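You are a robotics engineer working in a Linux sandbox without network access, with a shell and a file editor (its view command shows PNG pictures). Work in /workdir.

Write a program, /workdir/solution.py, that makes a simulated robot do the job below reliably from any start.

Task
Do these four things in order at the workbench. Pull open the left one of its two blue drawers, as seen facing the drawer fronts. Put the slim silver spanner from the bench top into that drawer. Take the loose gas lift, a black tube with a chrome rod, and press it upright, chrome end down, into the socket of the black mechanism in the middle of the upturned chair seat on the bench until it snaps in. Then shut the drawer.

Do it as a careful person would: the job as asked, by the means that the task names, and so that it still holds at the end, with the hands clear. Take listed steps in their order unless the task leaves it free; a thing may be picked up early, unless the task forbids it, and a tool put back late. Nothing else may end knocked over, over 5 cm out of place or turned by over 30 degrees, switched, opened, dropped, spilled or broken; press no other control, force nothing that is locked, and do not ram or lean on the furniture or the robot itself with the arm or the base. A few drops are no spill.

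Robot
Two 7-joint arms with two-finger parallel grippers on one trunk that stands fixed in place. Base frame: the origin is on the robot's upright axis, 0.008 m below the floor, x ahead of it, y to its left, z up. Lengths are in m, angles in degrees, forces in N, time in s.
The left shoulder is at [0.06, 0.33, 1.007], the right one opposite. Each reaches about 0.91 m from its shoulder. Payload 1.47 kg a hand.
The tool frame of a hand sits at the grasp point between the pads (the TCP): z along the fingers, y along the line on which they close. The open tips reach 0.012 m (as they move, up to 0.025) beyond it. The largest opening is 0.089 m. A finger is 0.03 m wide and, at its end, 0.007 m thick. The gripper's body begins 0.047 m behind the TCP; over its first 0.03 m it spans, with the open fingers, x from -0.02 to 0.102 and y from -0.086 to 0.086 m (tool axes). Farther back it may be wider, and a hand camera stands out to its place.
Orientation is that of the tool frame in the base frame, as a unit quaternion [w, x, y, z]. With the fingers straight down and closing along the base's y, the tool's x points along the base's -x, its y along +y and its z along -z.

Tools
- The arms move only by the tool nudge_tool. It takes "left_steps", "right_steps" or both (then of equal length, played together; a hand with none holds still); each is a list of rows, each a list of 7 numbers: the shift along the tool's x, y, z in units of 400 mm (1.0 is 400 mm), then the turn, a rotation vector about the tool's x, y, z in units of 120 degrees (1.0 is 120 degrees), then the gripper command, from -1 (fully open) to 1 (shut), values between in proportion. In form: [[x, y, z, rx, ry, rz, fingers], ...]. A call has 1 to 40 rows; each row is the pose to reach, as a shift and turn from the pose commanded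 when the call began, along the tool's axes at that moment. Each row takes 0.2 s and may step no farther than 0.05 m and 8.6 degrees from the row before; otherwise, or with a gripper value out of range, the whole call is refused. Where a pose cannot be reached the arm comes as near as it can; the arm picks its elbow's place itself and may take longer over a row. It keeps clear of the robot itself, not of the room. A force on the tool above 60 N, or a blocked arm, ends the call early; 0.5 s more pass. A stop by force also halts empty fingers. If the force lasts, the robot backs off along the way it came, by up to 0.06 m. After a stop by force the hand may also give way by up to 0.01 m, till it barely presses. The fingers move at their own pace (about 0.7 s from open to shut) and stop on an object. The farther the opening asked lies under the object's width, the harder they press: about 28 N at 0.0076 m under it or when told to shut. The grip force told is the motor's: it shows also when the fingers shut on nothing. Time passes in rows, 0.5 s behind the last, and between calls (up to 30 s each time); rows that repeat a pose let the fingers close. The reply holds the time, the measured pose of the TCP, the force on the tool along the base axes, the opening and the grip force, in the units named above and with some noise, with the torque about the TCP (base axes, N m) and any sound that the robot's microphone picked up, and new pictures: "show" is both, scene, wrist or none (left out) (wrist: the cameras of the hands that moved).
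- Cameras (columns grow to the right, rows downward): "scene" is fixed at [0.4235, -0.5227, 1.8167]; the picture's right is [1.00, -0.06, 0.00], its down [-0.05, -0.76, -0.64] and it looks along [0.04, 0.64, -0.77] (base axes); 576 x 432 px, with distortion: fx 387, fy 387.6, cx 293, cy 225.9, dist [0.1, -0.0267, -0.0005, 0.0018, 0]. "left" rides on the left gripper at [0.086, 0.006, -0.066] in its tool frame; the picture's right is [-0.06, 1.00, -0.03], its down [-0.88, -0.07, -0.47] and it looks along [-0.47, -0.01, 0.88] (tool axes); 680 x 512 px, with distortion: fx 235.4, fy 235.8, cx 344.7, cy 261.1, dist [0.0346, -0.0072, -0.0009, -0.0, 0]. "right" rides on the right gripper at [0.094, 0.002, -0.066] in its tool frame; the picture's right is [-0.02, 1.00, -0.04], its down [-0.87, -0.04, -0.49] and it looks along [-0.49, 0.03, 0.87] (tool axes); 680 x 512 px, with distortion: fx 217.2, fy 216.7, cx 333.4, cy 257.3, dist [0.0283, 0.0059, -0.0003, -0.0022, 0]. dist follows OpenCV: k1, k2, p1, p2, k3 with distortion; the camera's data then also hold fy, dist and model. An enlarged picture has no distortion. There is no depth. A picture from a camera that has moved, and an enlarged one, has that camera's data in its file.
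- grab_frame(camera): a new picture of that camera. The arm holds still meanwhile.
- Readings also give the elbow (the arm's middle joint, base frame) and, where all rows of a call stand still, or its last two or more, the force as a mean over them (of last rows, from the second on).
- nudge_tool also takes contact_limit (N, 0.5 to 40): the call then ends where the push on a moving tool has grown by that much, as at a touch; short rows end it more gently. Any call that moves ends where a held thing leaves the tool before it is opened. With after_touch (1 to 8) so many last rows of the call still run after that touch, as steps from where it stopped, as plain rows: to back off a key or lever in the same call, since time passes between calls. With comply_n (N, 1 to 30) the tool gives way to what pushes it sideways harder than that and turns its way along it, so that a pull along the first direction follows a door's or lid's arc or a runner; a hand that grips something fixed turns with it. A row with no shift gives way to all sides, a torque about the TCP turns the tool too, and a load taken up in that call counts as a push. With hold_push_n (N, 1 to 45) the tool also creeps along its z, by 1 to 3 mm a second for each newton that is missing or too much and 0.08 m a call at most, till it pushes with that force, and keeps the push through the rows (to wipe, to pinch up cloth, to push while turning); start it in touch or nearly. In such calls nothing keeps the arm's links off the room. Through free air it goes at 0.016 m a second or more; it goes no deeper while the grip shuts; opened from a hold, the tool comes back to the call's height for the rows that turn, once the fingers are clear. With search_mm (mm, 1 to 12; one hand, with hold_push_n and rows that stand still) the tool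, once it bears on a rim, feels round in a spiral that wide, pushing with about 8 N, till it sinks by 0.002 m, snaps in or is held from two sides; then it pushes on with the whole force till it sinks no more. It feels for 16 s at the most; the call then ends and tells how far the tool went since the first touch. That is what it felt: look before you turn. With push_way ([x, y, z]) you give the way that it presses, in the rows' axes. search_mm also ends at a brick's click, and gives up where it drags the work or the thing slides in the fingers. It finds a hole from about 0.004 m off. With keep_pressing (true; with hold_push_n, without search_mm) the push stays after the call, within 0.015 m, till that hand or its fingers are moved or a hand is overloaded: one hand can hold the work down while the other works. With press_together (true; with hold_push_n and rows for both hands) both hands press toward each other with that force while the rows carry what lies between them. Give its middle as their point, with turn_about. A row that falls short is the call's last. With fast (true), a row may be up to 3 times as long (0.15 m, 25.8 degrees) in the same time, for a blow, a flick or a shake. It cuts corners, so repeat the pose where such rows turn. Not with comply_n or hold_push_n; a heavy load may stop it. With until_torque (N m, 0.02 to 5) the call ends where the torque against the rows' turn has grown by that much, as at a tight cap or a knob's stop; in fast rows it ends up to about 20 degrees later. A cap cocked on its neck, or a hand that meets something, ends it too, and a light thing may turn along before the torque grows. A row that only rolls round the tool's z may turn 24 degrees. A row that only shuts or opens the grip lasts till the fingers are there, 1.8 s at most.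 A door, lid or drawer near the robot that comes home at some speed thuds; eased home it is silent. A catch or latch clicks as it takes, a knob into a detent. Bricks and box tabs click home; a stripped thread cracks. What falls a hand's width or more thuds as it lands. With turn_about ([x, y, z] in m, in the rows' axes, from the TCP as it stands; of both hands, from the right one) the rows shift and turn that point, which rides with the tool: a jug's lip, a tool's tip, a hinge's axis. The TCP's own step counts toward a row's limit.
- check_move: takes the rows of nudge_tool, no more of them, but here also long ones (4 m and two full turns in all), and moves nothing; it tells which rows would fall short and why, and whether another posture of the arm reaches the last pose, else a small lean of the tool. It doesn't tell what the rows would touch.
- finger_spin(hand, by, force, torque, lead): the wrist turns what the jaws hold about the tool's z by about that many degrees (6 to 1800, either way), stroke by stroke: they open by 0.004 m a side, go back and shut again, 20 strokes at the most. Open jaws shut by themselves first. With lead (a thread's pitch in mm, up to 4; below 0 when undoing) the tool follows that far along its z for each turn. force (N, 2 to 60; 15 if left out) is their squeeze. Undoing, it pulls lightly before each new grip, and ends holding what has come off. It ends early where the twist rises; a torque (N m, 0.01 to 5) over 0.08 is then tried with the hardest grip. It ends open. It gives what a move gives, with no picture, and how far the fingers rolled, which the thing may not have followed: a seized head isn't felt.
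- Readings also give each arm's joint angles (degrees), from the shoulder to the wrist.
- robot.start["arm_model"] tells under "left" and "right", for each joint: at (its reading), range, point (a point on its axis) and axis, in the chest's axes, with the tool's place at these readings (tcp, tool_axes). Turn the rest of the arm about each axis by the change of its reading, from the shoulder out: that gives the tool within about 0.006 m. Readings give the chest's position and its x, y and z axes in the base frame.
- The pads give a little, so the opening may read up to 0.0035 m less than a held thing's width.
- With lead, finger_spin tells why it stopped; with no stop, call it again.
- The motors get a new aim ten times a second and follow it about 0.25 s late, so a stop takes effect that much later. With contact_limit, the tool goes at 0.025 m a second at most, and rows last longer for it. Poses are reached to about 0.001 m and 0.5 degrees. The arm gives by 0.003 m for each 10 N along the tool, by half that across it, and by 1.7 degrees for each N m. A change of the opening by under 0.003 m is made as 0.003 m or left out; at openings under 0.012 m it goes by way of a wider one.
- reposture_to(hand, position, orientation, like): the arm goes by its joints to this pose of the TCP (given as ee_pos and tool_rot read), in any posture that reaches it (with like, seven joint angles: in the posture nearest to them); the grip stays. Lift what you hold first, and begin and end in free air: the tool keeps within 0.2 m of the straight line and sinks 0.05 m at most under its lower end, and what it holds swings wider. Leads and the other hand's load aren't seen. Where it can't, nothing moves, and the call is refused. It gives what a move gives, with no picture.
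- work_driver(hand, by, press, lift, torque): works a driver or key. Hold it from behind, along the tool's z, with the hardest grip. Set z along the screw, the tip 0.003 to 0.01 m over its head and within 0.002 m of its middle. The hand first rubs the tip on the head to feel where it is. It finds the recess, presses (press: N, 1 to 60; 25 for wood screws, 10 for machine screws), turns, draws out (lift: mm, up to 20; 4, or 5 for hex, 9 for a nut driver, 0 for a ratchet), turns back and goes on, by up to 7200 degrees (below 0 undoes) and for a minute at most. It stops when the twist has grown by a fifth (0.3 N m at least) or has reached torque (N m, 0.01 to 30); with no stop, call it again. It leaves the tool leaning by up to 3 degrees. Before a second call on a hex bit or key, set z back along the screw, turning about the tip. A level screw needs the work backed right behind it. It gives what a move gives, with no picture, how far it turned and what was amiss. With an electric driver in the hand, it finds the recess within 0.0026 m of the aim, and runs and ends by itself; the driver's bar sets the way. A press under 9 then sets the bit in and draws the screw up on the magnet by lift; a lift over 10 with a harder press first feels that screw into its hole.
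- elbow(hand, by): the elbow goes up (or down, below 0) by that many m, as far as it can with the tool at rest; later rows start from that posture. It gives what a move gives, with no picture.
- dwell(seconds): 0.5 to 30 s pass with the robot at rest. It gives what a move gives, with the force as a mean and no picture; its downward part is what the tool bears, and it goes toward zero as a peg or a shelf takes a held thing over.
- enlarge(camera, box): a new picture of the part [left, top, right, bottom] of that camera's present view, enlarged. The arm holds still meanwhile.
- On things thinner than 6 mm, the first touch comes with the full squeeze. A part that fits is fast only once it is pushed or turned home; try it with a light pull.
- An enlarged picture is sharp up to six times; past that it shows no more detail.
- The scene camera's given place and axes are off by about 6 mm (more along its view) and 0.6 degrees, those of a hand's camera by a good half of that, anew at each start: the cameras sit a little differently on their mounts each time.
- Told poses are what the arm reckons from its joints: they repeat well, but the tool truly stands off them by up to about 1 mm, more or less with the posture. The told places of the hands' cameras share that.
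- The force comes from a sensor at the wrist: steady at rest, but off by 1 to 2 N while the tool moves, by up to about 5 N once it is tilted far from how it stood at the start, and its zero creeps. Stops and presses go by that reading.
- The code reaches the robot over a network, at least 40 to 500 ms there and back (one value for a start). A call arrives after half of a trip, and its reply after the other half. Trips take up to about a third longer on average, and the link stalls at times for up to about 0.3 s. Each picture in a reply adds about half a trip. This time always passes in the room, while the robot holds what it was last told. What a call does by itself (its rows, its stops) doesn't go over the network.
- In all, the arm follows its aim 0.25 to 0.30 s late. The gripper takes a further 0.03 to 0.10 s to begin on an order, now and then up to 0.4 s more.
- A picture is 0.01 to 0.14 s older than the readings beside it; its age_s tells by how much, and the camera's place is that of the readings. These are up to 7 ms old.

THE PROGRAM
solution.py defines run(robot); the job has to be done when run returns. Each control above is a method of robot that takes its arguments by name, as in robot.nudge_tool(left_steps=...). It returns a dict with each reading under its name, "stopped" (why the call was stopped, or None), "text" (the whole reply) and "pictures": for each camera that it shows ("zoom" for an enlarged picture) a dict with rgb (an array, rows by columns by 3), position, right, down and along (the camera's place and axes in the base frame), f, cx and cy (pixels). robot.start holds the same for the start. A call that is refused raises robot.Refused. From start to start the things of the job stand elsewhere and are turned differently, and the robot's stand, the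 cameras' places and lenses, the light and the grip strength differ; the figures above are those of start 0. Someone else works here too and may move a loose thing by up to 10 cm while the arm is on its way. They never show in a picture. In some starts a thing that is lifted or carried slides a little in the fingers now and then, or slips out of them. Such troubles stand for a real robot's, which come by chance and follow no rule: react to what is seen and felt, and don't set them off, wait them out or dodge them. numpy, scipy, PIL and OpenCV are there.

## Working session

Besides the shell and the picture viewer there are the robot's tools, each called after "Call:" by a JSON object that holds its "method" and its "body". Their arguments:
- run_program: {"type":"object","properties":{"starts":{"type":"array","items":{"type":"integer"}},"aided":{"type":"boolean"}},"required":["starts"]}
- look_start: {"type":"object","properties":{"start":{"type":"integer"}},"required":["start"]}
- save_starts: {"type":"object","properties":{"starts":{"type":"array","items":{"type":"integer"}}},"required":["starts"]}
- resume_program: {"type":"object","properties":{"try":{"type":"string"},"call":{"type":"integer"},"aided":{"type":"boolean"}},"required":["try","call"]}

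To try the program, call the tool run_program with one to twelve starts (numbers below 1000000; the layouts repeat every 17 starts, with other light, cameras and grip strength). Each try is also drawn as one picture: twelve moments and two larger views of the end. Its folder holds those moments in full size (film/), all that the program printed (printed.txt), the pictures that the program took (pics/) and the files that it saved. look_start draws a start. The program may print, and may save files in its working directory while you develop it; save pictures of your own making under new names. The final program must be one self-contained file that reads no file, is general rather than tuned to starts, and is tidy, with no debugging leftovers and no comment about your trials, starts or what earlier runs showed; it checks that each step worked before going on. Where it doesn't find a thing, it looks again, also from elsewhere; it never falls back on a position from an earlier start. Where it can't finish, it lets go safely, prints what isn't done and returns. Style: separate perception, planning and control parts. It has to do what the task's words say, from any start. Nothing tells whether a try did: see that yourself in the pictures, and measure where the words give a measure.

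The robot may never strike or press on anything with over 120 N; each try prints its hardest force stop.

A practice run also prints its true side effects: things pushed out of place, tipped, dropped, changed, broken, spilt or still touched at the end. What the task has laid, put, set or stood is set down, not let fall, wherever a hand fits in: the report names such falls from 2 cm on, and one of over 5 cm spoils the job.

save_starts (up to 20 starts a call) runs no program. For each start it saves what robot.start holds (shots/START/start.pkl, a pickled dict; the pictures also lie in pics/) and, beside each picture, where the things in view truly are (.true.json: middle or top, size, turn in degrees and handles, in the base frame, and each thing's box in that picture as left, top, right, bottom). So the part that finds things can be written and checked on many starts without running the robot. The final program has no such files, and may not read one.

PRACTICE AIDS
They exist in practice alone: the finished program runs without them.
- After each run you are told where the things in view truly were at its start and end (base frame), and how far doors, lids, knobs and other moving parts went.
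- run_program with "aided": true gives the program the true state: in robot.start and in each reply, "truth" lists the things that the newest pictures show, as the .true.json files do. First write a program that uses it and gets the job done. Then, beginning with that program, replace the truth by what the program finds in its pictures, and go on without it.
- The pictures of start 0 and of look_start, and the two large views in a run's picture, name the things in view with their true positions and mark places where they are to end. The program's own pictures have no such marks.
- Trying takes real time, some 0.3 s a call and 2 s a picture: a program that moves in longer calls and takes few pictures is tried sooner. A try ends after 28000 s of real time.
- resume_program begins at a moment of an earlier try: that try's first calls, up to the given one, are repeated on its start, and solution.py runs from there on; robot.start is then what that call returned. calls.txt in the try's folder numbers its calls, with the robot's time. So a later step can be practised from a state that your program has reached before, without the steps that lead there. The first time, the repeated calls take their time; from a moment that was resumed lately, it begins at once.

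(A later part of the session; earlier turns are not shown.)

```bash
cd /workdir && ls && wc -l src/*.py && cat dev/lg.sh dev/mk.sh dev/build.sh && cat src/50_job.py
```

```text
__pycache__
dev
pics
runs
shots
solution.py
src
start0
  160 src/10_head.py
  209 src/20_view.py
  123 src/22_bench.py
  117 src/24_things.py
   19 src/25_seat.py
   34 src/26_socket.py
  216 src/30_plan.py
  158 src/40_arm.py
  395 src/50_job.py
 1431 total
#!/bin/bash
sed 's/  */ /g; s/\[ /[/g; s/ \]/]/g; s/, /,/g; s/array//g; s/stopped in row/row/; s/<[a-z_<]* / /; s/the commanded pose.*//' $1/log.txt | grep -v '^ view' | cut -c1-${2:-230}
#!/bin/bash
cd /workdir; bash dev/build.sh; cat dev/sol.py dev/hook.py $1 > solution.py; python -m pyflakes dev/sol.py 2>/dev/null; python -m py_compile solution.py
#!/bin/bash
cd /workdir; cat src/*.py > dev/sol.py; echo "LOG = print" >> dev/sol.py
def survey(rig):
    """Finds the bench and, roughly, the left drawer's handle; the hands look round until they see both."""
    pictures = rig.readings.get("pictures") or rig.pictures()
    for degrees in (None, 30, 70, -30):
        if degrees is not None:
            for arm in rig.arms:
                arm.travel(rest_pose(arm.chain, degrees))
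            pictures = rig.pictures()
        for arm in rig.arms:
            arm.calibrate(pictures[arm.name])
        views = [arm.view(pictures[arm.name]) for arm in rig.arms] + [View(pictures["scene"])]
        bench = find_bench(views)
        for view in views if bench else ():
            front = find_left_drawer(view, bench)
            if front is not None:
                return bench, front - HANDLE_STANDOFF / 2 * (bench.inward + UP)
    raise Failure("the bench with the blue drawers was not found")


class Drawer:
    """Works the drawer with the left arm; the right one would have to fold up against the stand."""

    GRIP_OPENING = 0.034

    def __init__(self, rig):
        self.rig, self.arm = rig, rig.left
        self.bench = self.handle = self.poses = self.view_when_opened = None

    def _locate(self):
        bench, rough_handle = survey(self.rig)
        for arm in self.rig.arms:
            arm.rest()
        poses = HandlePoses(self.arm.chain, bench, rough_handle)
        self.arm.travel(poses.entry)
        for aside in (0.0, 0.06, -0.04):
            views = [self.arm.look_from(self.arm.chain.within_reach(pose)) for pose in poses.looks(aside)]
            handle = find_handle(views, bench, rough_handle)
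            if handle is not None and distance(handle, rough_handle) < 0.15:
                self.bench = refine_bench(views[1], bench, handle)
                self.handle, self.poses = handle, HandlePoses(self.arm.chain, self.bench, handle)
                LOG('EST handle', handle, self.bench.top)
                return
        raise Failure("the left drawer's handle was not found")

    @property
    def floor(self):
        """A frame in the middle of the front edge of the drawer's floor."""
        return Pose(self.handle + self.bench.axes @ TUB_OFFSET, self.bench.axes)

    @property
    def gap(self):
        return (self.poses.shut_handle - self.handle) @ self.bench.inward

    def look(self):
        """Looks into the drawer from above and sees how far it stands out. Returns the view."""
        self.arm.travel(drawer_look(self.bench, self.floor))
        view = self.arm.look()
        gap = find_gap(view, self.bench, self.poses.shut_handle)
        if gap is None and self.gap > 0.06:
            raise Failure("the drawer is not seen open")
        if gap is not None and abs(gap - self.gap) > 0.008:
            self.handle = self.poses.shut_handle - gap * self.bench.inward
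        return view

    @contextmanager
    def _holding_handle(self):
        """Takes the handle, and afterwards notes how far it has come along, lets go and moves away."""
        arm, poses = self.arm, self.poses
        ready = poses.facing(self.handle, 0.05)
        if distance(arm.pose.position, self.handle) > 0.2:
            arm.travel(poses.entry)
            arm.go(ready.shifted(0.1 * UP), eased=True)
        arm.grip(self.GRIP_OPENING)
        arm.go(ready, step=0.025, eased=True)
        taken_at = None
        try:
            arm.move(poses.facing(self.handle, 0.008), step=0.004, contact_limit=6)
            arm.grip(0, comply_n=3)
            if not arm.holds(2 * HANDLE_RADIUS):
                raise Failure("the fingers missed the drawer's handle")
            taken_at = arm.pose
            yield taken_at
        finally:
            if taken_at is not None:
                self.handle = self.handle + level(arm.pose.position - taken_at.position)
            arm.grip(self.GRIP_OPENING)
            arm.move(arm.pose.shifted(-0.04 * arm.pose.axes[:, 2]), step=0.02)
        arm.go(arm.pose.shifted(0.1 * UP), poses.entry)

    def open(self):
        if self.handle is None:
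            self._locate()
        else:
            self.look()
        arm, inward = self.arm, self.bench.inward
        with self._holding_handle() as start:
            arm.move(start.shifted((self.gap - self.poses.pull) * inward), step=0.012, eased=True, comply_n=5)
            run = level(start.position - arm.pose.position)
        if np.linalg.norm(run) > 0.1:
            self.bench = Bench.facing(self.bench.position, unit(run))
        self.view_when_opened = self.look()
        if self.gap < 0.17:
            raise Failure("the drawer did not come out far enough")

    def shut(self):
        arm, inward = self.arm, self.bench.inward
        self.look()
        with self._holding_handle() as start:
            home = start.shifted(self.gap * inward)
            arm.move(home.shifted(-0.012 * inward), step=0.012, eased=True, comply_n=5)
            for force in (12, 25, 38):
                arm.touch(0.035 * inward, force, step=0.0009)
                if (home.position - arm.pose.position) @ inward < 0.003:
                    break
        LOG('EST gap', self.gap)
        if self.gap > 0.006:
            raise Failure("the drawer did not go home")
        arm.rest()


def look_for(arm, bench, finder):
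    """Looks over the bench top from one place after another until the finder sees its thing."""
    for pose in top_looks(arm.chain, bench):
        arm.travel(pose)
        if thing := finder(arm.look(), bench):
            return thing
    raise Failure("it was not found on the bench top")


def close_in(arm, bench, thing, finder, plan, height):
    """Brings the open hand over a thing and follows it until it lies still under the fingers."""
    arm.travel(arm.chain.within_reach(plan(thing).at_height(bench.top + 0.28)))
    for _ in range(5):
        before = thing
        thing = finder(arm.look_from(arm.chain.within_reach(plan(before).shifted(height * UP))), bench)
        if thing is None:
            break
        if distance(thing.point, before.point) < 0.015 and abs(thing.along @ before.along) > 0.995:
            return thing, plan(thing)
    raise Failure("it is no longer where it was seen")


class Carry:
    """The way that a hand has come with its load, so that it can bring the load back and set it down."""

    def __init__(self, arm, width, release):
        self.arm, self.width, self.release = arm, width, release
        self.origin, self.legs = arm.pose, []

    def __enter__(self):
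        return self

    def __exit__(self, error, *_):
        if error and self.arm.asked_opening == 0 and self.arm.opening > 0.005:
            way_back = partial(self.arm.go, step=0.015, eased=True)
            for pose, mover in reversed(self.legs):
                with suppress(Failure):
                    way_back(pose)
                way_back = mover
            self.arm.touch(self.origin.position - 0.015 * UP - self.arm.pose.position, 12)
            self.let_go()

    def check(self):
        if not self.arm.holds(self.width):
            raise Failure("it is not in the fingers")

    def to(self, pose, step=0.025, by_joints=False):
        mover = self.arm.travel if by_joints else partial(self.arm.go, step=step, turn_step=6, eased=True)
        try:
            mover(pose)
        finally:
            self.check()
        self.legs.append((pose, mover))

    def let_go(self):
        self.arm.grip(self.release)


class Spanner:
    """Takes the spanner from where it lies and lays it into the open drawer."""

    def __init__(self, rig, drawer):
        self.rig, self.drawer = rig, drawer

    def _look_into_drawer(self):
        """The spanner, if it has come into the drawer since that was opened."""
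        return find_spanner_in_drawer(self.drawer.look(), self.drawer.view_when_opened, self.drawer.floor)

    @staticmethod
    def _pinch(arm, spanner, grasp):
        """Feels for what the spanner lies on and grips just over that. Returns the spanner at that height."""
        arm.go(grasp.shifted(0.055 * UP), step=0.02, opening=0.036)
        if not (arm.move(grasp.shifted(0.012 * UP), step=0.005, contact_limit=5) or arm.touch(-0.03 * UP, 4)):
            raise Failure("the fingers met nothing where the spanner was seen")
        spanner = replace(spanner, point=spanner.point + (arm.pose.position - grasp.position)[2] * UP)
        arm.go(arm.pose.shifted(0.001 * UP))
        arm.grip(0)
        return spanner

    def _take_from_top(self):
        def choice(thing, arms):
            for lean in range(0, 51, 5):
                for arm in arms:
                    grasp = spanner_grasp(thing, arm.chain.outward(thing.point), lean)
                    if arm.chain.slack(grasp) > 0.012:
                        return arm, grasp
            raise Failure("the spanner is out of reach")

        rig, bench = self.rig, self.drawer.bench
        spanner = look_for(rig.left, bench, find_spanner)
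        taker = choice(spanner, (rig.left, rig.right))[0]
        if taker is rig.right:
            rig.left.rest()
        spanner, pose = close_in(taker, bench, spanner, find_spanner, lambda thing: choice(thing, [taker])[1], 0.07)
        return taker, self._pinch(taker, spanner, pose)

    def _take_from_drawer(self, spanner):
        arm, bench = self.rig.left, self.drawer.bench
        for grasp in grasps_in_drawer(spanner, bench, self.drawer.floor):
            if arm.chain.posture(grasp) is not None:
                arm.travel(grasp.at_height(bench.top + 0.15))
                return arm, self._pinch(arm, spanner, grasp)
        raise Failure("the spanner has fallen into the drawer where the hand has no room")

    def _lay(self, arm, spanner):
        bench, floor = self.drawer.bench, self.drawer.floor
        sheet, clutter = find_clutter(self.drawer.view_when_opened, floor)
        with Carry(arm, SPANNER_WIDTH, 0.028) as carry:
            carry.check()
            grasp = arm.pose
            height = grasp.position[2] + max(bench.top - spanner.point[2], 0) + 0.025
            if spanner.point[2] > bench.top - 0.02:     # its far end may lie under the lift's round side
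                forward = -spanner.along * np.copysign(1, spanner.along @ bench.inward)
                carry.to(grasp.shifted(0.02 * forward + 0.003 * UP), step=0.01)
            carry.to(arm.pose.at_height(height), step=0.015)
            for place in spanner_places(grasp, spanner, bench, floor, sheet, clutter):
                way = [Pose(place.position, grasp.axes).at_height(height), place.at_height(height)]
                if arm.can_reach(*way, place):
                    break
            else:
                raise Failure("there is no place for the spanner in the drawer")
            for pose in way:
                carry.to(pose)
            arm.move(place.shifted(0.03 * UP), step=0.005, contact_limit=6)
            carry.check()
            touched = arm.touch(-0.05 * UP, 4)
            carry.check()
            if not touched or arm.pose.position[2] > place.position[2] + 0.03:
                raise Failure("the spanner did not get down to the drawer's floor")
            arm.move(arm.pose.shifted(0.001 * UP))
            carry.let_go()

    def stow(self):
        fallen = self._look_into_drawer()
        arm, spanner = self._take_from_drawer(fallen) if fallen else self._take_from_top()
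        self._lay(arm, spanner)
        arm.rest()
        if self._look_into_drawer() is None:
            raise Failure("the spanner is not seen in the drawer")


class GasLift:
    """Takes the gas lift from the bench top and presses it into the seat's socket."""

    def __init__(self, rig, drawer):
        self.rig, self.arm, self.drawer = rig, rig.left, drawer
        self.socket = self.outward = None
        self.held = None        # the lift in the tool's frame

    def _locate_socket(self):
        arm, bench = self.arm, self.drawer.bench
        for swing in (0, -20, 15):
            views = []
            for pose in seat_looks(arm.chain, bench, swing):
                arm.travel(pose)
                wide = arm.look()
                seat = find_seat([wide], bench)
                if seat is None:
                    break
                views.append(arm.look_closer(wide, seat + 0.05 * UP, 0.3))
            rough = None if seat is None else find_socket(views, seat)
            if rough is None:
                continue
            self.outward = arm.chain.outward(rough)
            poses = socket_looks(arm.chain, rough)
            views += [arm.look_closer(arm.look_from(pose), rough, 0.1) for pose in poses]
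            arm.go(poses[0].shifted(0.15 * (UP - self.outward)))
            self.socket = fit_socket(views, rough)
            LOG('EST socket', self.socket)
            if self.socket is not None:
                return
        raise Failure("the socket was not found")

    def _take(self):
        def plan(thing):
            for option in lift_grasps(thing):
                if arm.chain.slack(option) > 0.012:
                    return option
            raise Failure("the gas lift is out of reach")

        arm, bench = self.arm, self.drawer.bench
        lift, grasp = close_in(arm, bench, look_for(arm, bench, find_lift), find_lift, plan, 0.09)
        arm.go(grasp.shifted(0.05 * UP))
        arm.go(grasp, step=0.005, contact_limit=5)
        arm.grip(0)
        held = lift.seen_from(arm.pose)
        self.held = Bar(held.point * [1, 0, 1], unit(held.along * [1, 0, 1]))

    def _upright_on(self, tip):
        """Sees how the lift sits in the fingers now, and returns the pose that stands it on this point."""
        seen = find_held_lift(self.arm.look(), self.held.riding_on(self.arm.pose))
        LOG('   held', seen and seen.seen_from(self.arm.pose))
        if seen is not None:
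            self.held = seen.seen_from(self.arm.pose)
        return upright_pose(self.held, tip, self.arm.chain.outward(tip))

    def _bring(self, carry):
        """Lifts it and swings it upright to the socket; by the joints, since the wrist passes its straight."""
        arm, staging = self.arm, self.socket - 0.08 * self.outward + 0.06 * UP
        carry.to(arm.pose.shifted(0.03 * UP), step=0.01)
        tilted = Pose(arm.pose.position, arm.pose.toward(self._upright_on(staging), 0.3).axes)
        carry.to(arm.chain.within_reach(tilted.at_height(self.socket[2] + 0.1)))
        carry.to(self._upright_on(staging), by_joints=True)
        carry.to(self._upright_on(self.socket + 0.04 * UP), step=0.02)

    def _insert(self, carry):
        """Lowers the rod into the socket; where it meets the rim instead, tries a spot beside."""
        arm = self.arm
        for spot in probe_spots(self.socket, self.outward):
            for height in (0.018, 0.012):
                arm.move(self._upright_on(spot + height * UP), step=0.005, contact_limit=12)
            arm.touch(-(SOCKET_DEPTH + 0.03) * UP, 7)
            carry.check()
            depth = (self._upright_on(spot).position - arm.pose.position)[2]
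            LOG('EST depth', depth, arm.pose.position - upright_pose(self.held, self.socket, self.outward).position)
            if depth > 0.6 * SOCKET_DEPTH:
                return
            arm.move(arm.pose.shifted((max(depth, 0) + 0.018) * UP), step=0.01)
        raise Failure("the rod did not find the socket")

    def _press_home(self):
        """Presses harder and harder until it snaps; where no snap is heard, tries it with a light pull."""
        arm, seated = self.arm, self.arm.pose
        self.rig.sounds.clear()
        for force in (20, 32, 45, 45, 45):
            arm.press(seated, force)
            if snapped := any("snap" in sound for sound in self.rig.sounds):
                break
        arm.press(arm.pose, 9)
        if not snapped and not arm.touch(0.03 * UP, 15):
            raise Failure("the gas lift did not snap in")

    def fit(self):
        arm = self.arm
        if self.socket is None:
            self._locate_socket()
        self._take()
        with Carry(arm, TUBE_WIDTH, FULL_OPENING) as carry:
            carry.check()
            self._bring(carry)
            self._insert(carry)
            self._press_home()
            carry.let_go()
        arm.move(arm.pose.shifted(-0.15 * self.outward), step=0.02, eased=True)
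        arm.move(arm.pose.shifted(0.05 * UP - 0.15 * self.outward))
        arm.rest()


def attempt(rig, name, step, tries=4):
    """Does a step; after a failure brings the hands clear and begins it anew. Tells whether it is done."""
    for _ in range(tries):
        try:
            step()
            return True
        except (Failure, rig.robot.Refused) as trouble:
            print(f"Trouble in {name}: {trouble}.")
            LOG('TROUBLE', trouble)
        for arm in rig.arms:
            with suppress(Failure, rig.robot.Refused):
                arm.rest()
    return False


def run(robot):
    rig = Rig(robot)
    drawer = Drawer(rig)
    steps = {"opening the left drawer": drawer.open,
             "putting the spanner into it": Spanner(rig, drawer).stow,
             "pressing the gas lift into the seat": GasLift(rig, drawer).fit,
             "shutting the drawer": drawer.shut}
    for done, (name, step) in enumerate(steps.items()):
        if not attempt(rig, name, step):
            print(f"Not done: {', '.join(list(steps)[done:])}.")
            return
    print("All four steps are done.")
```

```bash
cd /workdir && bash dev/lg.sh runs/017_start50 200 | head -120
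```

```text
5.1 travel r rep [0.4343,-0.3966,1.1672] F [0.6,-0.1,-0.2] T [0.0,0.06,0.0] w 0.0887 0 q [-7,-33,-2,120,-2,72,2] 
8.8 travel l rep [0.4345,0.3961,1.1671] F [-0.1,-0.3,-1.3] T [0.06,-0.09,0.01] w 0.0887 0 q [-7,-33,-2,121,-1,72,1] 
12.5 travel l rep [0.5355,-0.0143,0.8866] F [-1.5,1.7,-2.4] T [0.07,-0.32,-0.29] w 0.0887 0 q [50,36,6,91,-58,80,-142] 
14.4 go l nud [0.5218,-0.0294,0.7508] F [-1.4,1.4,-3.0] T [0.14,-0.36,-0.23] w 0.0887 0 q [51,52,6,87,-61,74,-131] 
16.4 go l nud [0.5223,-0.0298,0.6482] F [-1.8,2.0,-2.3] T [0.07,-0.35,-0.36] w 0.0887 0 q [55,70,3,75,-64,74,-125] 
 handle score 0.94 0.13
 handle score 0.71 0.05
EST handle [0.5978 0.0752 0.6346] 0.7395000000000003
18.0 grip l nud [0.522,-0.0292,0.6477] F [-1.7,1.8,-2.5] T [0.1,-0.34,-0.32] w 0.034 0 q [55,70,3,75,-64,74,-125] 
19.9 go l nud [0.5757,0.0475,0.67] F [-1.1,1.6,-2.3] T [0.03,-0.27,-0.2] w 0.034 0 q [39,58,5,88,-61,60,-135] 
22.8 _holding_handle l nud [0.5949,0.0705,0.6402] F [-1.0,1.2,-1.9] T [0.03,-0.22,-0.16] w 0.034 0 q [37,62,3,85,-63,57,-134] 
24.1 grip l nud [0.5953,0.0712,0.6406] F [-0.3,2.3,-0.3] T [0.19,-0.07,-0.32] w 0.0116 28 q [37,62,3,85,-63,57,-135] 
31.0 open l nud [0.4306,-0.1072,0.6405] F [1.6,5.2,-1.8] T [0.22,-0.05,-0.18] w 0.0116 28 q [56,70,12,69,-53,77,-129] 
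32.5 grip l nud [0.4305,-0.1072,0.6404] F [-0.7,1.4,-2.0] T [0.03,-0.2,-0.15] w 0.0343 0 q [56,70,12,69,-53,77,-129] 
33.8 _holding_handle l nud [0.4124,-0.1328,0.67] F [-0.9,1.2,-1.9] T [0.03,-0.2,-0.15] w 0.0343 0 q [59,69,13,66,-51,81,-130] 
35.2 go l nud [0.4125,-0.1327,0.7699] F [-1.1,1.0,-1.8] T [0.04,-0.25,-0.17] w 0.0343 0 q [58,56,15,72,-49,86,-133] 
37.9 go l nud [0.5167,-0.0136,0.9046] F [-1.3,1.8,-2.2] T [0.05,-0.28,-0.27] w 0.0343 0 q [48,36,10,89,-56,87,-143] 
44.4 travel l rep [0.4956,-0.0348,0.91] F [-0.4,-0.4,-1.0] T [0.09,-0.08,-0.01] w 0.0343 0 q [42,22,4,98,-19,62,102] 
 gap score 0.193 0.24099999999999988 1.48
45.6 travel l rep [0.4956,-0.0349,0.9102] F [-0.3,-0.2,-0.8] T [0.05,-0.06,-0.01] w 0.0343 0 q [42,22,4,98,-19,62,102] 
 gap score 0.192 0.24099999999999988 1.47
 shape 0.4 0.03 Bar(point=([0.6103,0.0724,0.5936]),along=([0.8907,0.4546,0.]))
49.8 travel l rep [0.5833,0.2241,1.0398] F [0.3,-0.3,-0.3] T [0.02,0.01,0.01] w 0.0343 0 q [15,-7,-4,122,-1,40,1] 
 shape 0.68 0.99 Bar(point=([0.6769,0.2988,0.7637]),along=([0.7348,-0.6783,0.]))
 shape 0.62 0.52 Bar(point=([0.49 ,0.1016,0.7425]),along=([0.959 ,-0.2834,0.]))
57.4 travel l rep [0.3765,0.3409,1.0397] F [0.0,-0.5,-0.8] T [0.07,-0.07,0.03] w 0.0343 0 q [-4,-55,1,156,2,54,-2] 
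 shape 0.68 0.58 Bar(point=([0.634 ,0.3378,0.7637]),along=([0.7348,-0.6783,0.]))
 shape 0.62 0.94 Bar(point=([0.6082,0.3725,0.7425]),along=([-0.7377,0.6751,0.]))
65.4 travel l rep [0.6085,0.3723,1.0196] F [-0.5,-0.8,-0.1] T [0.11,-0.08,0.0] w 0.0343 0 q [-3,14,-1,90,1,75,-47] 
67.7 go l nud [0.6076,0.3742,0.8338] F [0.1,-0.4,-0.4] T [0.06,0.01,0.0] w 0.0343 0 q [-3,24,-1,108,0,48,-47] 
 shape 0.68 0.45 Bar(point=([0.6125,0.3462,0.7637]),along=([-0.822 ,0.5695,0.]))
 shape 0.62 0.93 Bar(point=([0.6268,0.3404,0.7425]),along=([-0.7348,0.6783,0.]))
74.0 go l nud [0.6271,0.3396,0.8349] F [-0.5,-0.2,-0.3] T [0.04,-0.09,-0.02] w 0.0343 0 q [-1,27,0,104,0,50,-44] 
 shape 0.68 0.74 Bar(point=([0.64 ,0.3296,0.7637]),along=([0.7348,-0.6783,0.]))
 shape 0.62 0.39 Bar(point=([0.5246,0.4361,0.7425]),along=([-0.7348,0.6783,0.]))
TROUBLE it is no longer where it was seen
81.3 rest l nud [0.627,0.3398,0.9471] F [-0.3,-0.4,-0.6] T [0.08,-0.04,-0.01] w 0.0343 0 q [-1,19,0,95,0,65,-44] 
82.6 grip l nud [0.6272,0.3397,0.9474] F [0.0,-0.3,-0.2] T [0.04,-0.01,0.0] w 0.0887 0 q [-1,19,0,95,0,65,-44] 
84.5 travel l rep [0.4341,0.3962,1.1669] F [0.0,-0.5,-0.9] T [0.08,-0.04,0.03] w 0.0887 0 q [-7,-33,-2,120,-2,72,1] 
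87.5 travel l rep [0.4958,-0.0362,0.9106] F [-0.3,-0.1,-0.9] T [0.05,-0.06,0.0] w 0.0887 0 q [41,23,6,98,-19,62,103] 
 gap score 0.198 0.24099999999999988 1.47
 shape 0.4 0.09 Bar(point=([0.4638,0.1652,0.5936]),along=([-0.7348,0.6783,0.]))
91.8 travel l rep [0.5837,0.2241,1.0394] F [-0.3,-0.6,-0.8] T [0.07,-0.09,0.04] w 0.0887 0 q [14,-7,-2,122,0,40,0] 
 shape 0.68 0.98 Bar(point=([0.6788,0.2971,0.7637]),along=([0.7348,-0.6783,0.]))
 shape 0.62 0.46 Bar(point=([0.492 ,0.1007,0.7425]),along=([0.9565,-0.2918,0.]))
99.0 travel l rep [0.3773,0.3414,1.0396] F [-0.1,-0.4,-1.3] T [0.07,-0.1,0.03] w 0.0887 0 q [-4,-54,2,155,2,54,-2] 
 shape 0.68 0.57 Bar(point=([0.6325,0.3399,0.7637]),along=([0.7348,-0.6783,0.]))
 shape 0.62 0.95 Bar(point=([0.6089,0.3726,0.7425]),along=([-0.7348,0.6783,0.]))
106.9 travel l rep [0.6095,0.3725,1.0189] F [-0.2,-0.6,0.3] T [0.1,-0.03,0.01] w 0.0887 0 q [-3,14,-1,90,0,75,-47] 
109.2 go l nud [0.6091,0.3712,0.8359] F [-0.2,-2.6,2.8] T [0.39,-0.13,-0.08] w 0.0887 0 q [-4,24,-1,108,0,48,-48] 
 shape 0.68 0.56 Bar(point=([0.625 ,0.3421,0.7637]),along=([0.7348,-0.6783,0.]))
 shape 0.62 0.99 Bar(point=([0.5706,0.3908,0.7425]),along=([-0.7348,0.6783,0.]))
115.8 go l nud [0.5694,0.3922,0.833] F [-0.3,-0.1,-0.2] T [0.02,-0.02,0.01] w 0.0887 0 q [-6,18,-1,117,1,45,-50] 
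 shape 0.68 0.38 Bar(point=([0.5998,0.3654,0.7637]),along=([0.7228,-0.6911,0.]))
 shape 0.62 0.99 Bar(point=([0.576 ,0.3893,0.7425]),along=([-0.7348,0.6783,0.]))
122.5 go l nud [0.5759,0.3891,0.8199] F [0.5,-0.8,-0.1] T [0.13,0.07,-0.01] w 0.036 0 q [-5,20,-1,116,0,43,-49] 
125.0 _pinch l nud [0.5761,0.3892,0.7765] F [-0.2,-0.5,0.0] T [0.08,-0.03,0.0] w 0.036 0 q [-6,26,-1,117,1,37,-50] 
127.0 touch l nud [0.5767,0.3893,0.768] F [-0.5,-0.5,0.2] T [0.07,-0.05,-0.01] w 0.036 0 q [-6,27,-1,117,1,36,-50] row 6 (left hand): the force on the tool changed by as much as was asked; 
127.9 go l nud [0.5766,0.3893,0.7691] F [-0.1,-0.3,-0.3] T [0.06,-0.01,0.0] w 0.036 0 q [-6,27,-1,117,1,36,-50] 
129.1 grip l nud [0.5763,0.3892,0.769] F [0.7,-0.1,-0.3] T [0.11,0.02,0.03] w 0.0272 28 q [-6,27,-1,117,1,37,-49] 
130.8 touch l nud [0.5764,0.3893,0.7689] F [-0.2,-0.1,0.9] T [0.11,0.01,0.01] w 0.0272 28 q [-6,27,-1,117,1,37,-50] row 5 (left hand): the force on the tool changed by as much as was asked; 
132.3 grip l nud [0.5763,0.3893,0.7685] F [-0.2,-0.2,1.3] T [0.07,-0.05,0.0] w 0.0286 1 q [-6,27,-1,117,1,36,-50] 
TROUBLE it is not in the fingers
134.6 rest l nud [0.5757,0.3895,0.9473] F [-0.6,-0.8,-0.3] T [0.15,-0.08,-0.01] w 0.0279 0 q [-6,10,-1,107,0,62,-49] 
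135.9 grip l nud [0.5758,0.3894,0.9469] F [-0.3,-0.6,-0.3] T [0.11,-0.04,-0.01] w 0.0887 0 q [-6,10,-1,107,0,62,-49] 
137.8 travel l rep [0.4333,0.396,1.1673] F [-0.9,-0.5,-1.0] T [0.09,-0.17,0.0] w 0.0887 0 q [-8,-33,-2,121,-1,72,1] 
140.9 travel l rep [0.4952,-0.0358,0.9105] F [-0.2,0.0,-1.1] T [0.05,-0.06,-0.01] w 0.0887 0 q [40,22,6,98,-20,62,103] 
 gap score 0.197 0.24099999999999988 1.47
 shape 0.4 0.08 Bar(point=([0.6787,0.0824,0.5936]),along=([0.9354,-0.3537,0.]))
145.2 travel l rep [0.5834,0.2247,1.0394] F [0.1,-0.1,-1.3] T [0.01,-0.07,-0.01] w 0.0887 0 q [13,-7,-2,122,0,40,0] 
 shape 0.68 0.98 Bar(point=([0.6761,0.2928,0.7637]),along=([0.7348,-0.6783,0.]))
 shape 0.62 0.46 Bar(point=([0.7223,0.1053,0.7425]),along=([0.6523,0.758 ,0.]))
152.6 travel l rep [0.3767,0.3412,1.0395] F [-0.1,-0.7,-1.1] T [0.11,-0.08,0.04] w 0.0887 0 q [-4,-54,2,156,2,54,-2] 
 shape 0.68 0.6 Bar(point=([0.6305,0.337 ,0.7637]),along=([0.7348,-0.6783,0.]))
 shape 0.62 0.94 Bar(point=([0.6061,0.3717,0.7425]),along=([-0.7348,0.6783,0.]))
160.1 travel l rep [0.6062,0.3717,1.0196] F [-0.1,-0.6,-0.4] T [0.1,-0.02,-0.01] w 0.0887 0 q [-3,14,-1,91,0,76,-47] 
162.3 go l nud [0.6074,0.372,0.8341] F [-0.3,-0.6,-0.3] T [0.1,-0.04,-0.01] w 0.0887 0 q [-4,24,-1,108,1,48,-48] 
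 shape 0.68 0.54 Bar(point=([0.617 ,0.3474,0.7637]),along=([0.7348,-0.6783,0.]))
 shape 0.62 1.0 Bar(point=([0.5715,0.3873,0.7425]),along=([-0.7348,0.6783,0.]))
168.7 go l nud [0.571,0.387,0.834] F [-0.1,-0.4,0.0] T [0.09,-0.01,0.0] w 0.0887 0 q [-5,18,-1,117,0,45,-49] 
 shape 0.68 0.39 Bar(point=([0.6015,0.3638,0.7637]),along=([0.7348,-0.6783,0.]))
 shape 0.62 0.99 Bar(point=([0.5746,0.3885,0.7425]),along=([-0.7348,0.6783,0.]))
175.4 go l nud [0.5748,0.3882,0.8197] F [-0.1,-0.7,-0.2] T [0.12,0.0,0.0] w 0.0357 0 q [-5,20,-1,117,1,43,-50] 
177.9 _pinch l nud [0.5746,0.3894,0.776] F [-0.5,-0.5,0.1] T [0.08,-0.08,0.0] w 0.0357 0 q [-6,26,-1,117,1,37,-50] 
179.8 touch l nud [0.5749,0.3894,0.768] F [-0.7,-0.2,0.1] T [0.04,-0.11,-0.01] w 0.0357 0 q [-6,26,-1,117,1,36,-50] row 6 (left hand): the force on the tool changed by as much as was asked; 
180.7 go l nud [0.5749,0.3893,0.7692] F [-0.6,-0.5,-0.1] T [0.09,-0.09,-0.01] w 0.0357 0 q [-6,26,-1,118,1,36,-50] 
181.8 grip l nud [0.5749,0.3891,0.7692] F [-0.5,-0.7,0.4] T [0.08,-0.01,-0.05] w 0.0272 28 q [-5,26,-1,117,0,36,-50] 
183.4 touch l nud [0.575,0.3893,0.7689] F [-0.4,-0.2,1.0] T [0.12,0.04,-0.06] w 0.0272 28 q [-5,26,-1,117,0,36,-50] row 5 (left hand): the force on the tool changed by as much as was asked; 
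184.9 grip l nud [0.575,0.3894,0.7687] F [-0.4,-0.4,0.0] T [0.07,-0.06,-0.01] w 0.0275 0 q [-6,26,-1,117,1,36,-50] 
TROUBLE it is not in the fingers
187.4 rest l nud [0.5746,0.3892,0.9472] F [-0.3,-0.3,-0.3] T [0.06,-0.03,-0.01] w 0.0275 0 q [-6,10,-1,108,0,62,-50] 
188.7 grip l nud [0.5746,0.3892,0.9468] F [-0.2,-0.5,-0.2] T [0.08,-0.03,-0.01] w 0.0887 0 q [-6,10,-1,108,0,62,-50] 
190.6 travel l rep [0.4334,0.3962,1.1672] F [0.1,0.1,-1.4] T [0.02,-0.04,-0.01] w 0.0887 0 q [-8,-33,-1,120,-1,73,1] 
193.5 travel l rep [0.4954,-0.0353,0.9097] F [-0.9,-0.5,-0.8] T [0.12,-0.13,-0.02] w 0.0887 0 q [41,22,5,98,-19,62,103] 
 gap score 0.197 0.24099999999999988 1.48
 shape 0.4 0.11 Bar(point=([0.4663,0.1628,0.5936]),along=([-0.7348,0.6783,0.]))
198.0 travel l rep [0.5836,0.2245,1.0391] F [0.1,-0.9,-0.6] T [0.13,-0.02,0.05] w 0.0887 0 q [14,-7,-3,122,0,40,0] 
 shape 0.68 0.98 Bar(point=([0.6768,0.2921,0.7637]),along=([0.7348,-0.6783,0.]))
 shape 0.62 0.47 Bar(point=([0.7215,0.1046,0.7425]),along=([0.6523,0.758 ,0.]))
205.3 travel l rep [0.3771,0.3415,1.0395] F [-0.5,-0.4,-1.0] T [0.06,-0.13,0.01] w 0.0887 0 q [-4,-54,2,155,2,54,-2] 
 shape 0.68 0.59 Bar(point=([0.6305,0.337 ,0.7637]),along=([0.7348,-0.6783,0.]))
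 shape 0.62 0.95 Bar(point=([0.6054,0.3717,0.7425]),along=([-0.7348,0.6783,0.]))
213.0 travel l rep [0.6064,0.3716,1.0193] F [-0.2,-0.3,-0.5] T [0.05,-0.05,0.0] w 0.0887 0 q [-3,14,-2,91,0,75,-47] 
215.3 go l nud [0.6041,0.3725,0.8342] F [-0.2,-0.8,0.0] T [0.14,-0.04,-0.02] w 0.0887 0 q [-3,24,-1,109,1,48,-48] 
 shape 0.68 0.52 Bar(point=([0.6152,0.3477,0.7637]),along=([0.7348,-0.6783,0.]))
 shape 0.62 0.99 Bar(point=([0.5711,0.3877,0.7425]),along=([-0.7348,0.6783,0.]))
222.1 go l nud [0.5714,0.3877,0.834] F [-0.9,-0.5,0.1] T [0.09,-0.13,-0.01] w 0.0887 0 q [-5,18,-2,117,1,45,-50] 
 shape 0.68 0.39 Bar(point=([0.6015,0.3638,0.7637]),along=([0.7348,-0.6783,0.]))
 shape 0.62 1.0 Bar(point=([0.5762,0.3858,0.7425]),along=([-0.7348,0.6783,0.]))
229.1 go l nud [0.5761,0.3855,0.8198] F [-0.1,-0.8,0.0] T [0.13,-0.02,-0.01] w 0.036 0 q [-4,21,-2,116,0,43,-49] 
231.6 _pinch l nud [0.5768,0.3859,0.7767] F [-0.6,-0.9,0.0] T [0.14,-0.08,-0.01] w 0.036 0 q [-5,26,-1,117,1,37,-50] 
233.5 touch l nud [0.5765,0.3858,0.768] F [-0.2,-0.9,0.7] T [0.14,0.01,0.0] w 0.036 0 q [-5,27,-1,117,1,36,-50] row 6 (left hand): the force on the tool changed by as much as was asked; 
234.4 go l nud [0.5765,0.3862,0.7691] F [-0.8,-0.8,0.3] T [0.14,-0.12,0.0] w 0.036 0 q [-5,27,-1,117,1,36,-50] 
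235.5 grip l nud [0.5765,0.3862,0.7691] F [-0.7,-0.8,0.3] T [0.12,-0.06,-0.04] w 0.0272 27 q [-5,27,-1,117,1,36,-50] 
237.1 touch l nud [0.5765,0.3863,0.7689] F [-1.0,-0.5,1.1] T [0.15,-0.01,-0.04] w 0.0272 27 q [-5,27,-1,117,1,36,-50] row 5 (left hand): the force on the tool changed by as much as was asked; 
238.6 grip l nud [0.5765,0.3864,0.7686] F [-0.2,-0.7,0.2] T [0.12,-0.03,0.0] w 0.0275 0 q [-5,27,-1,117,1,36,-50] 
TROUBLE it is not in the fingers
240.9 rest l nud [0.5759,0.3851,0.9469] F [-0.8,-0.6,0.0] T [0.11,-0.1,-0.01] w 0.0275 0 q [-5,10,-1,108,1,62,-49] 
242.3 grip l nud [0.5764,0.3844,0.9474] F [-0.6,-0.8,-0.5] T [0.15,-0.08,-0.01] w 0.0887 0 q [-5,10,-1,108,0,62,-49] 
244.4 travel l rep [0.4341,0.3958,1.1673] F [-0.1,-0.5,-1.2] T [0.09,-0.06,0.0] w 0.0887 0 q [-8,-33,-2,120,-1,72,1] 
```

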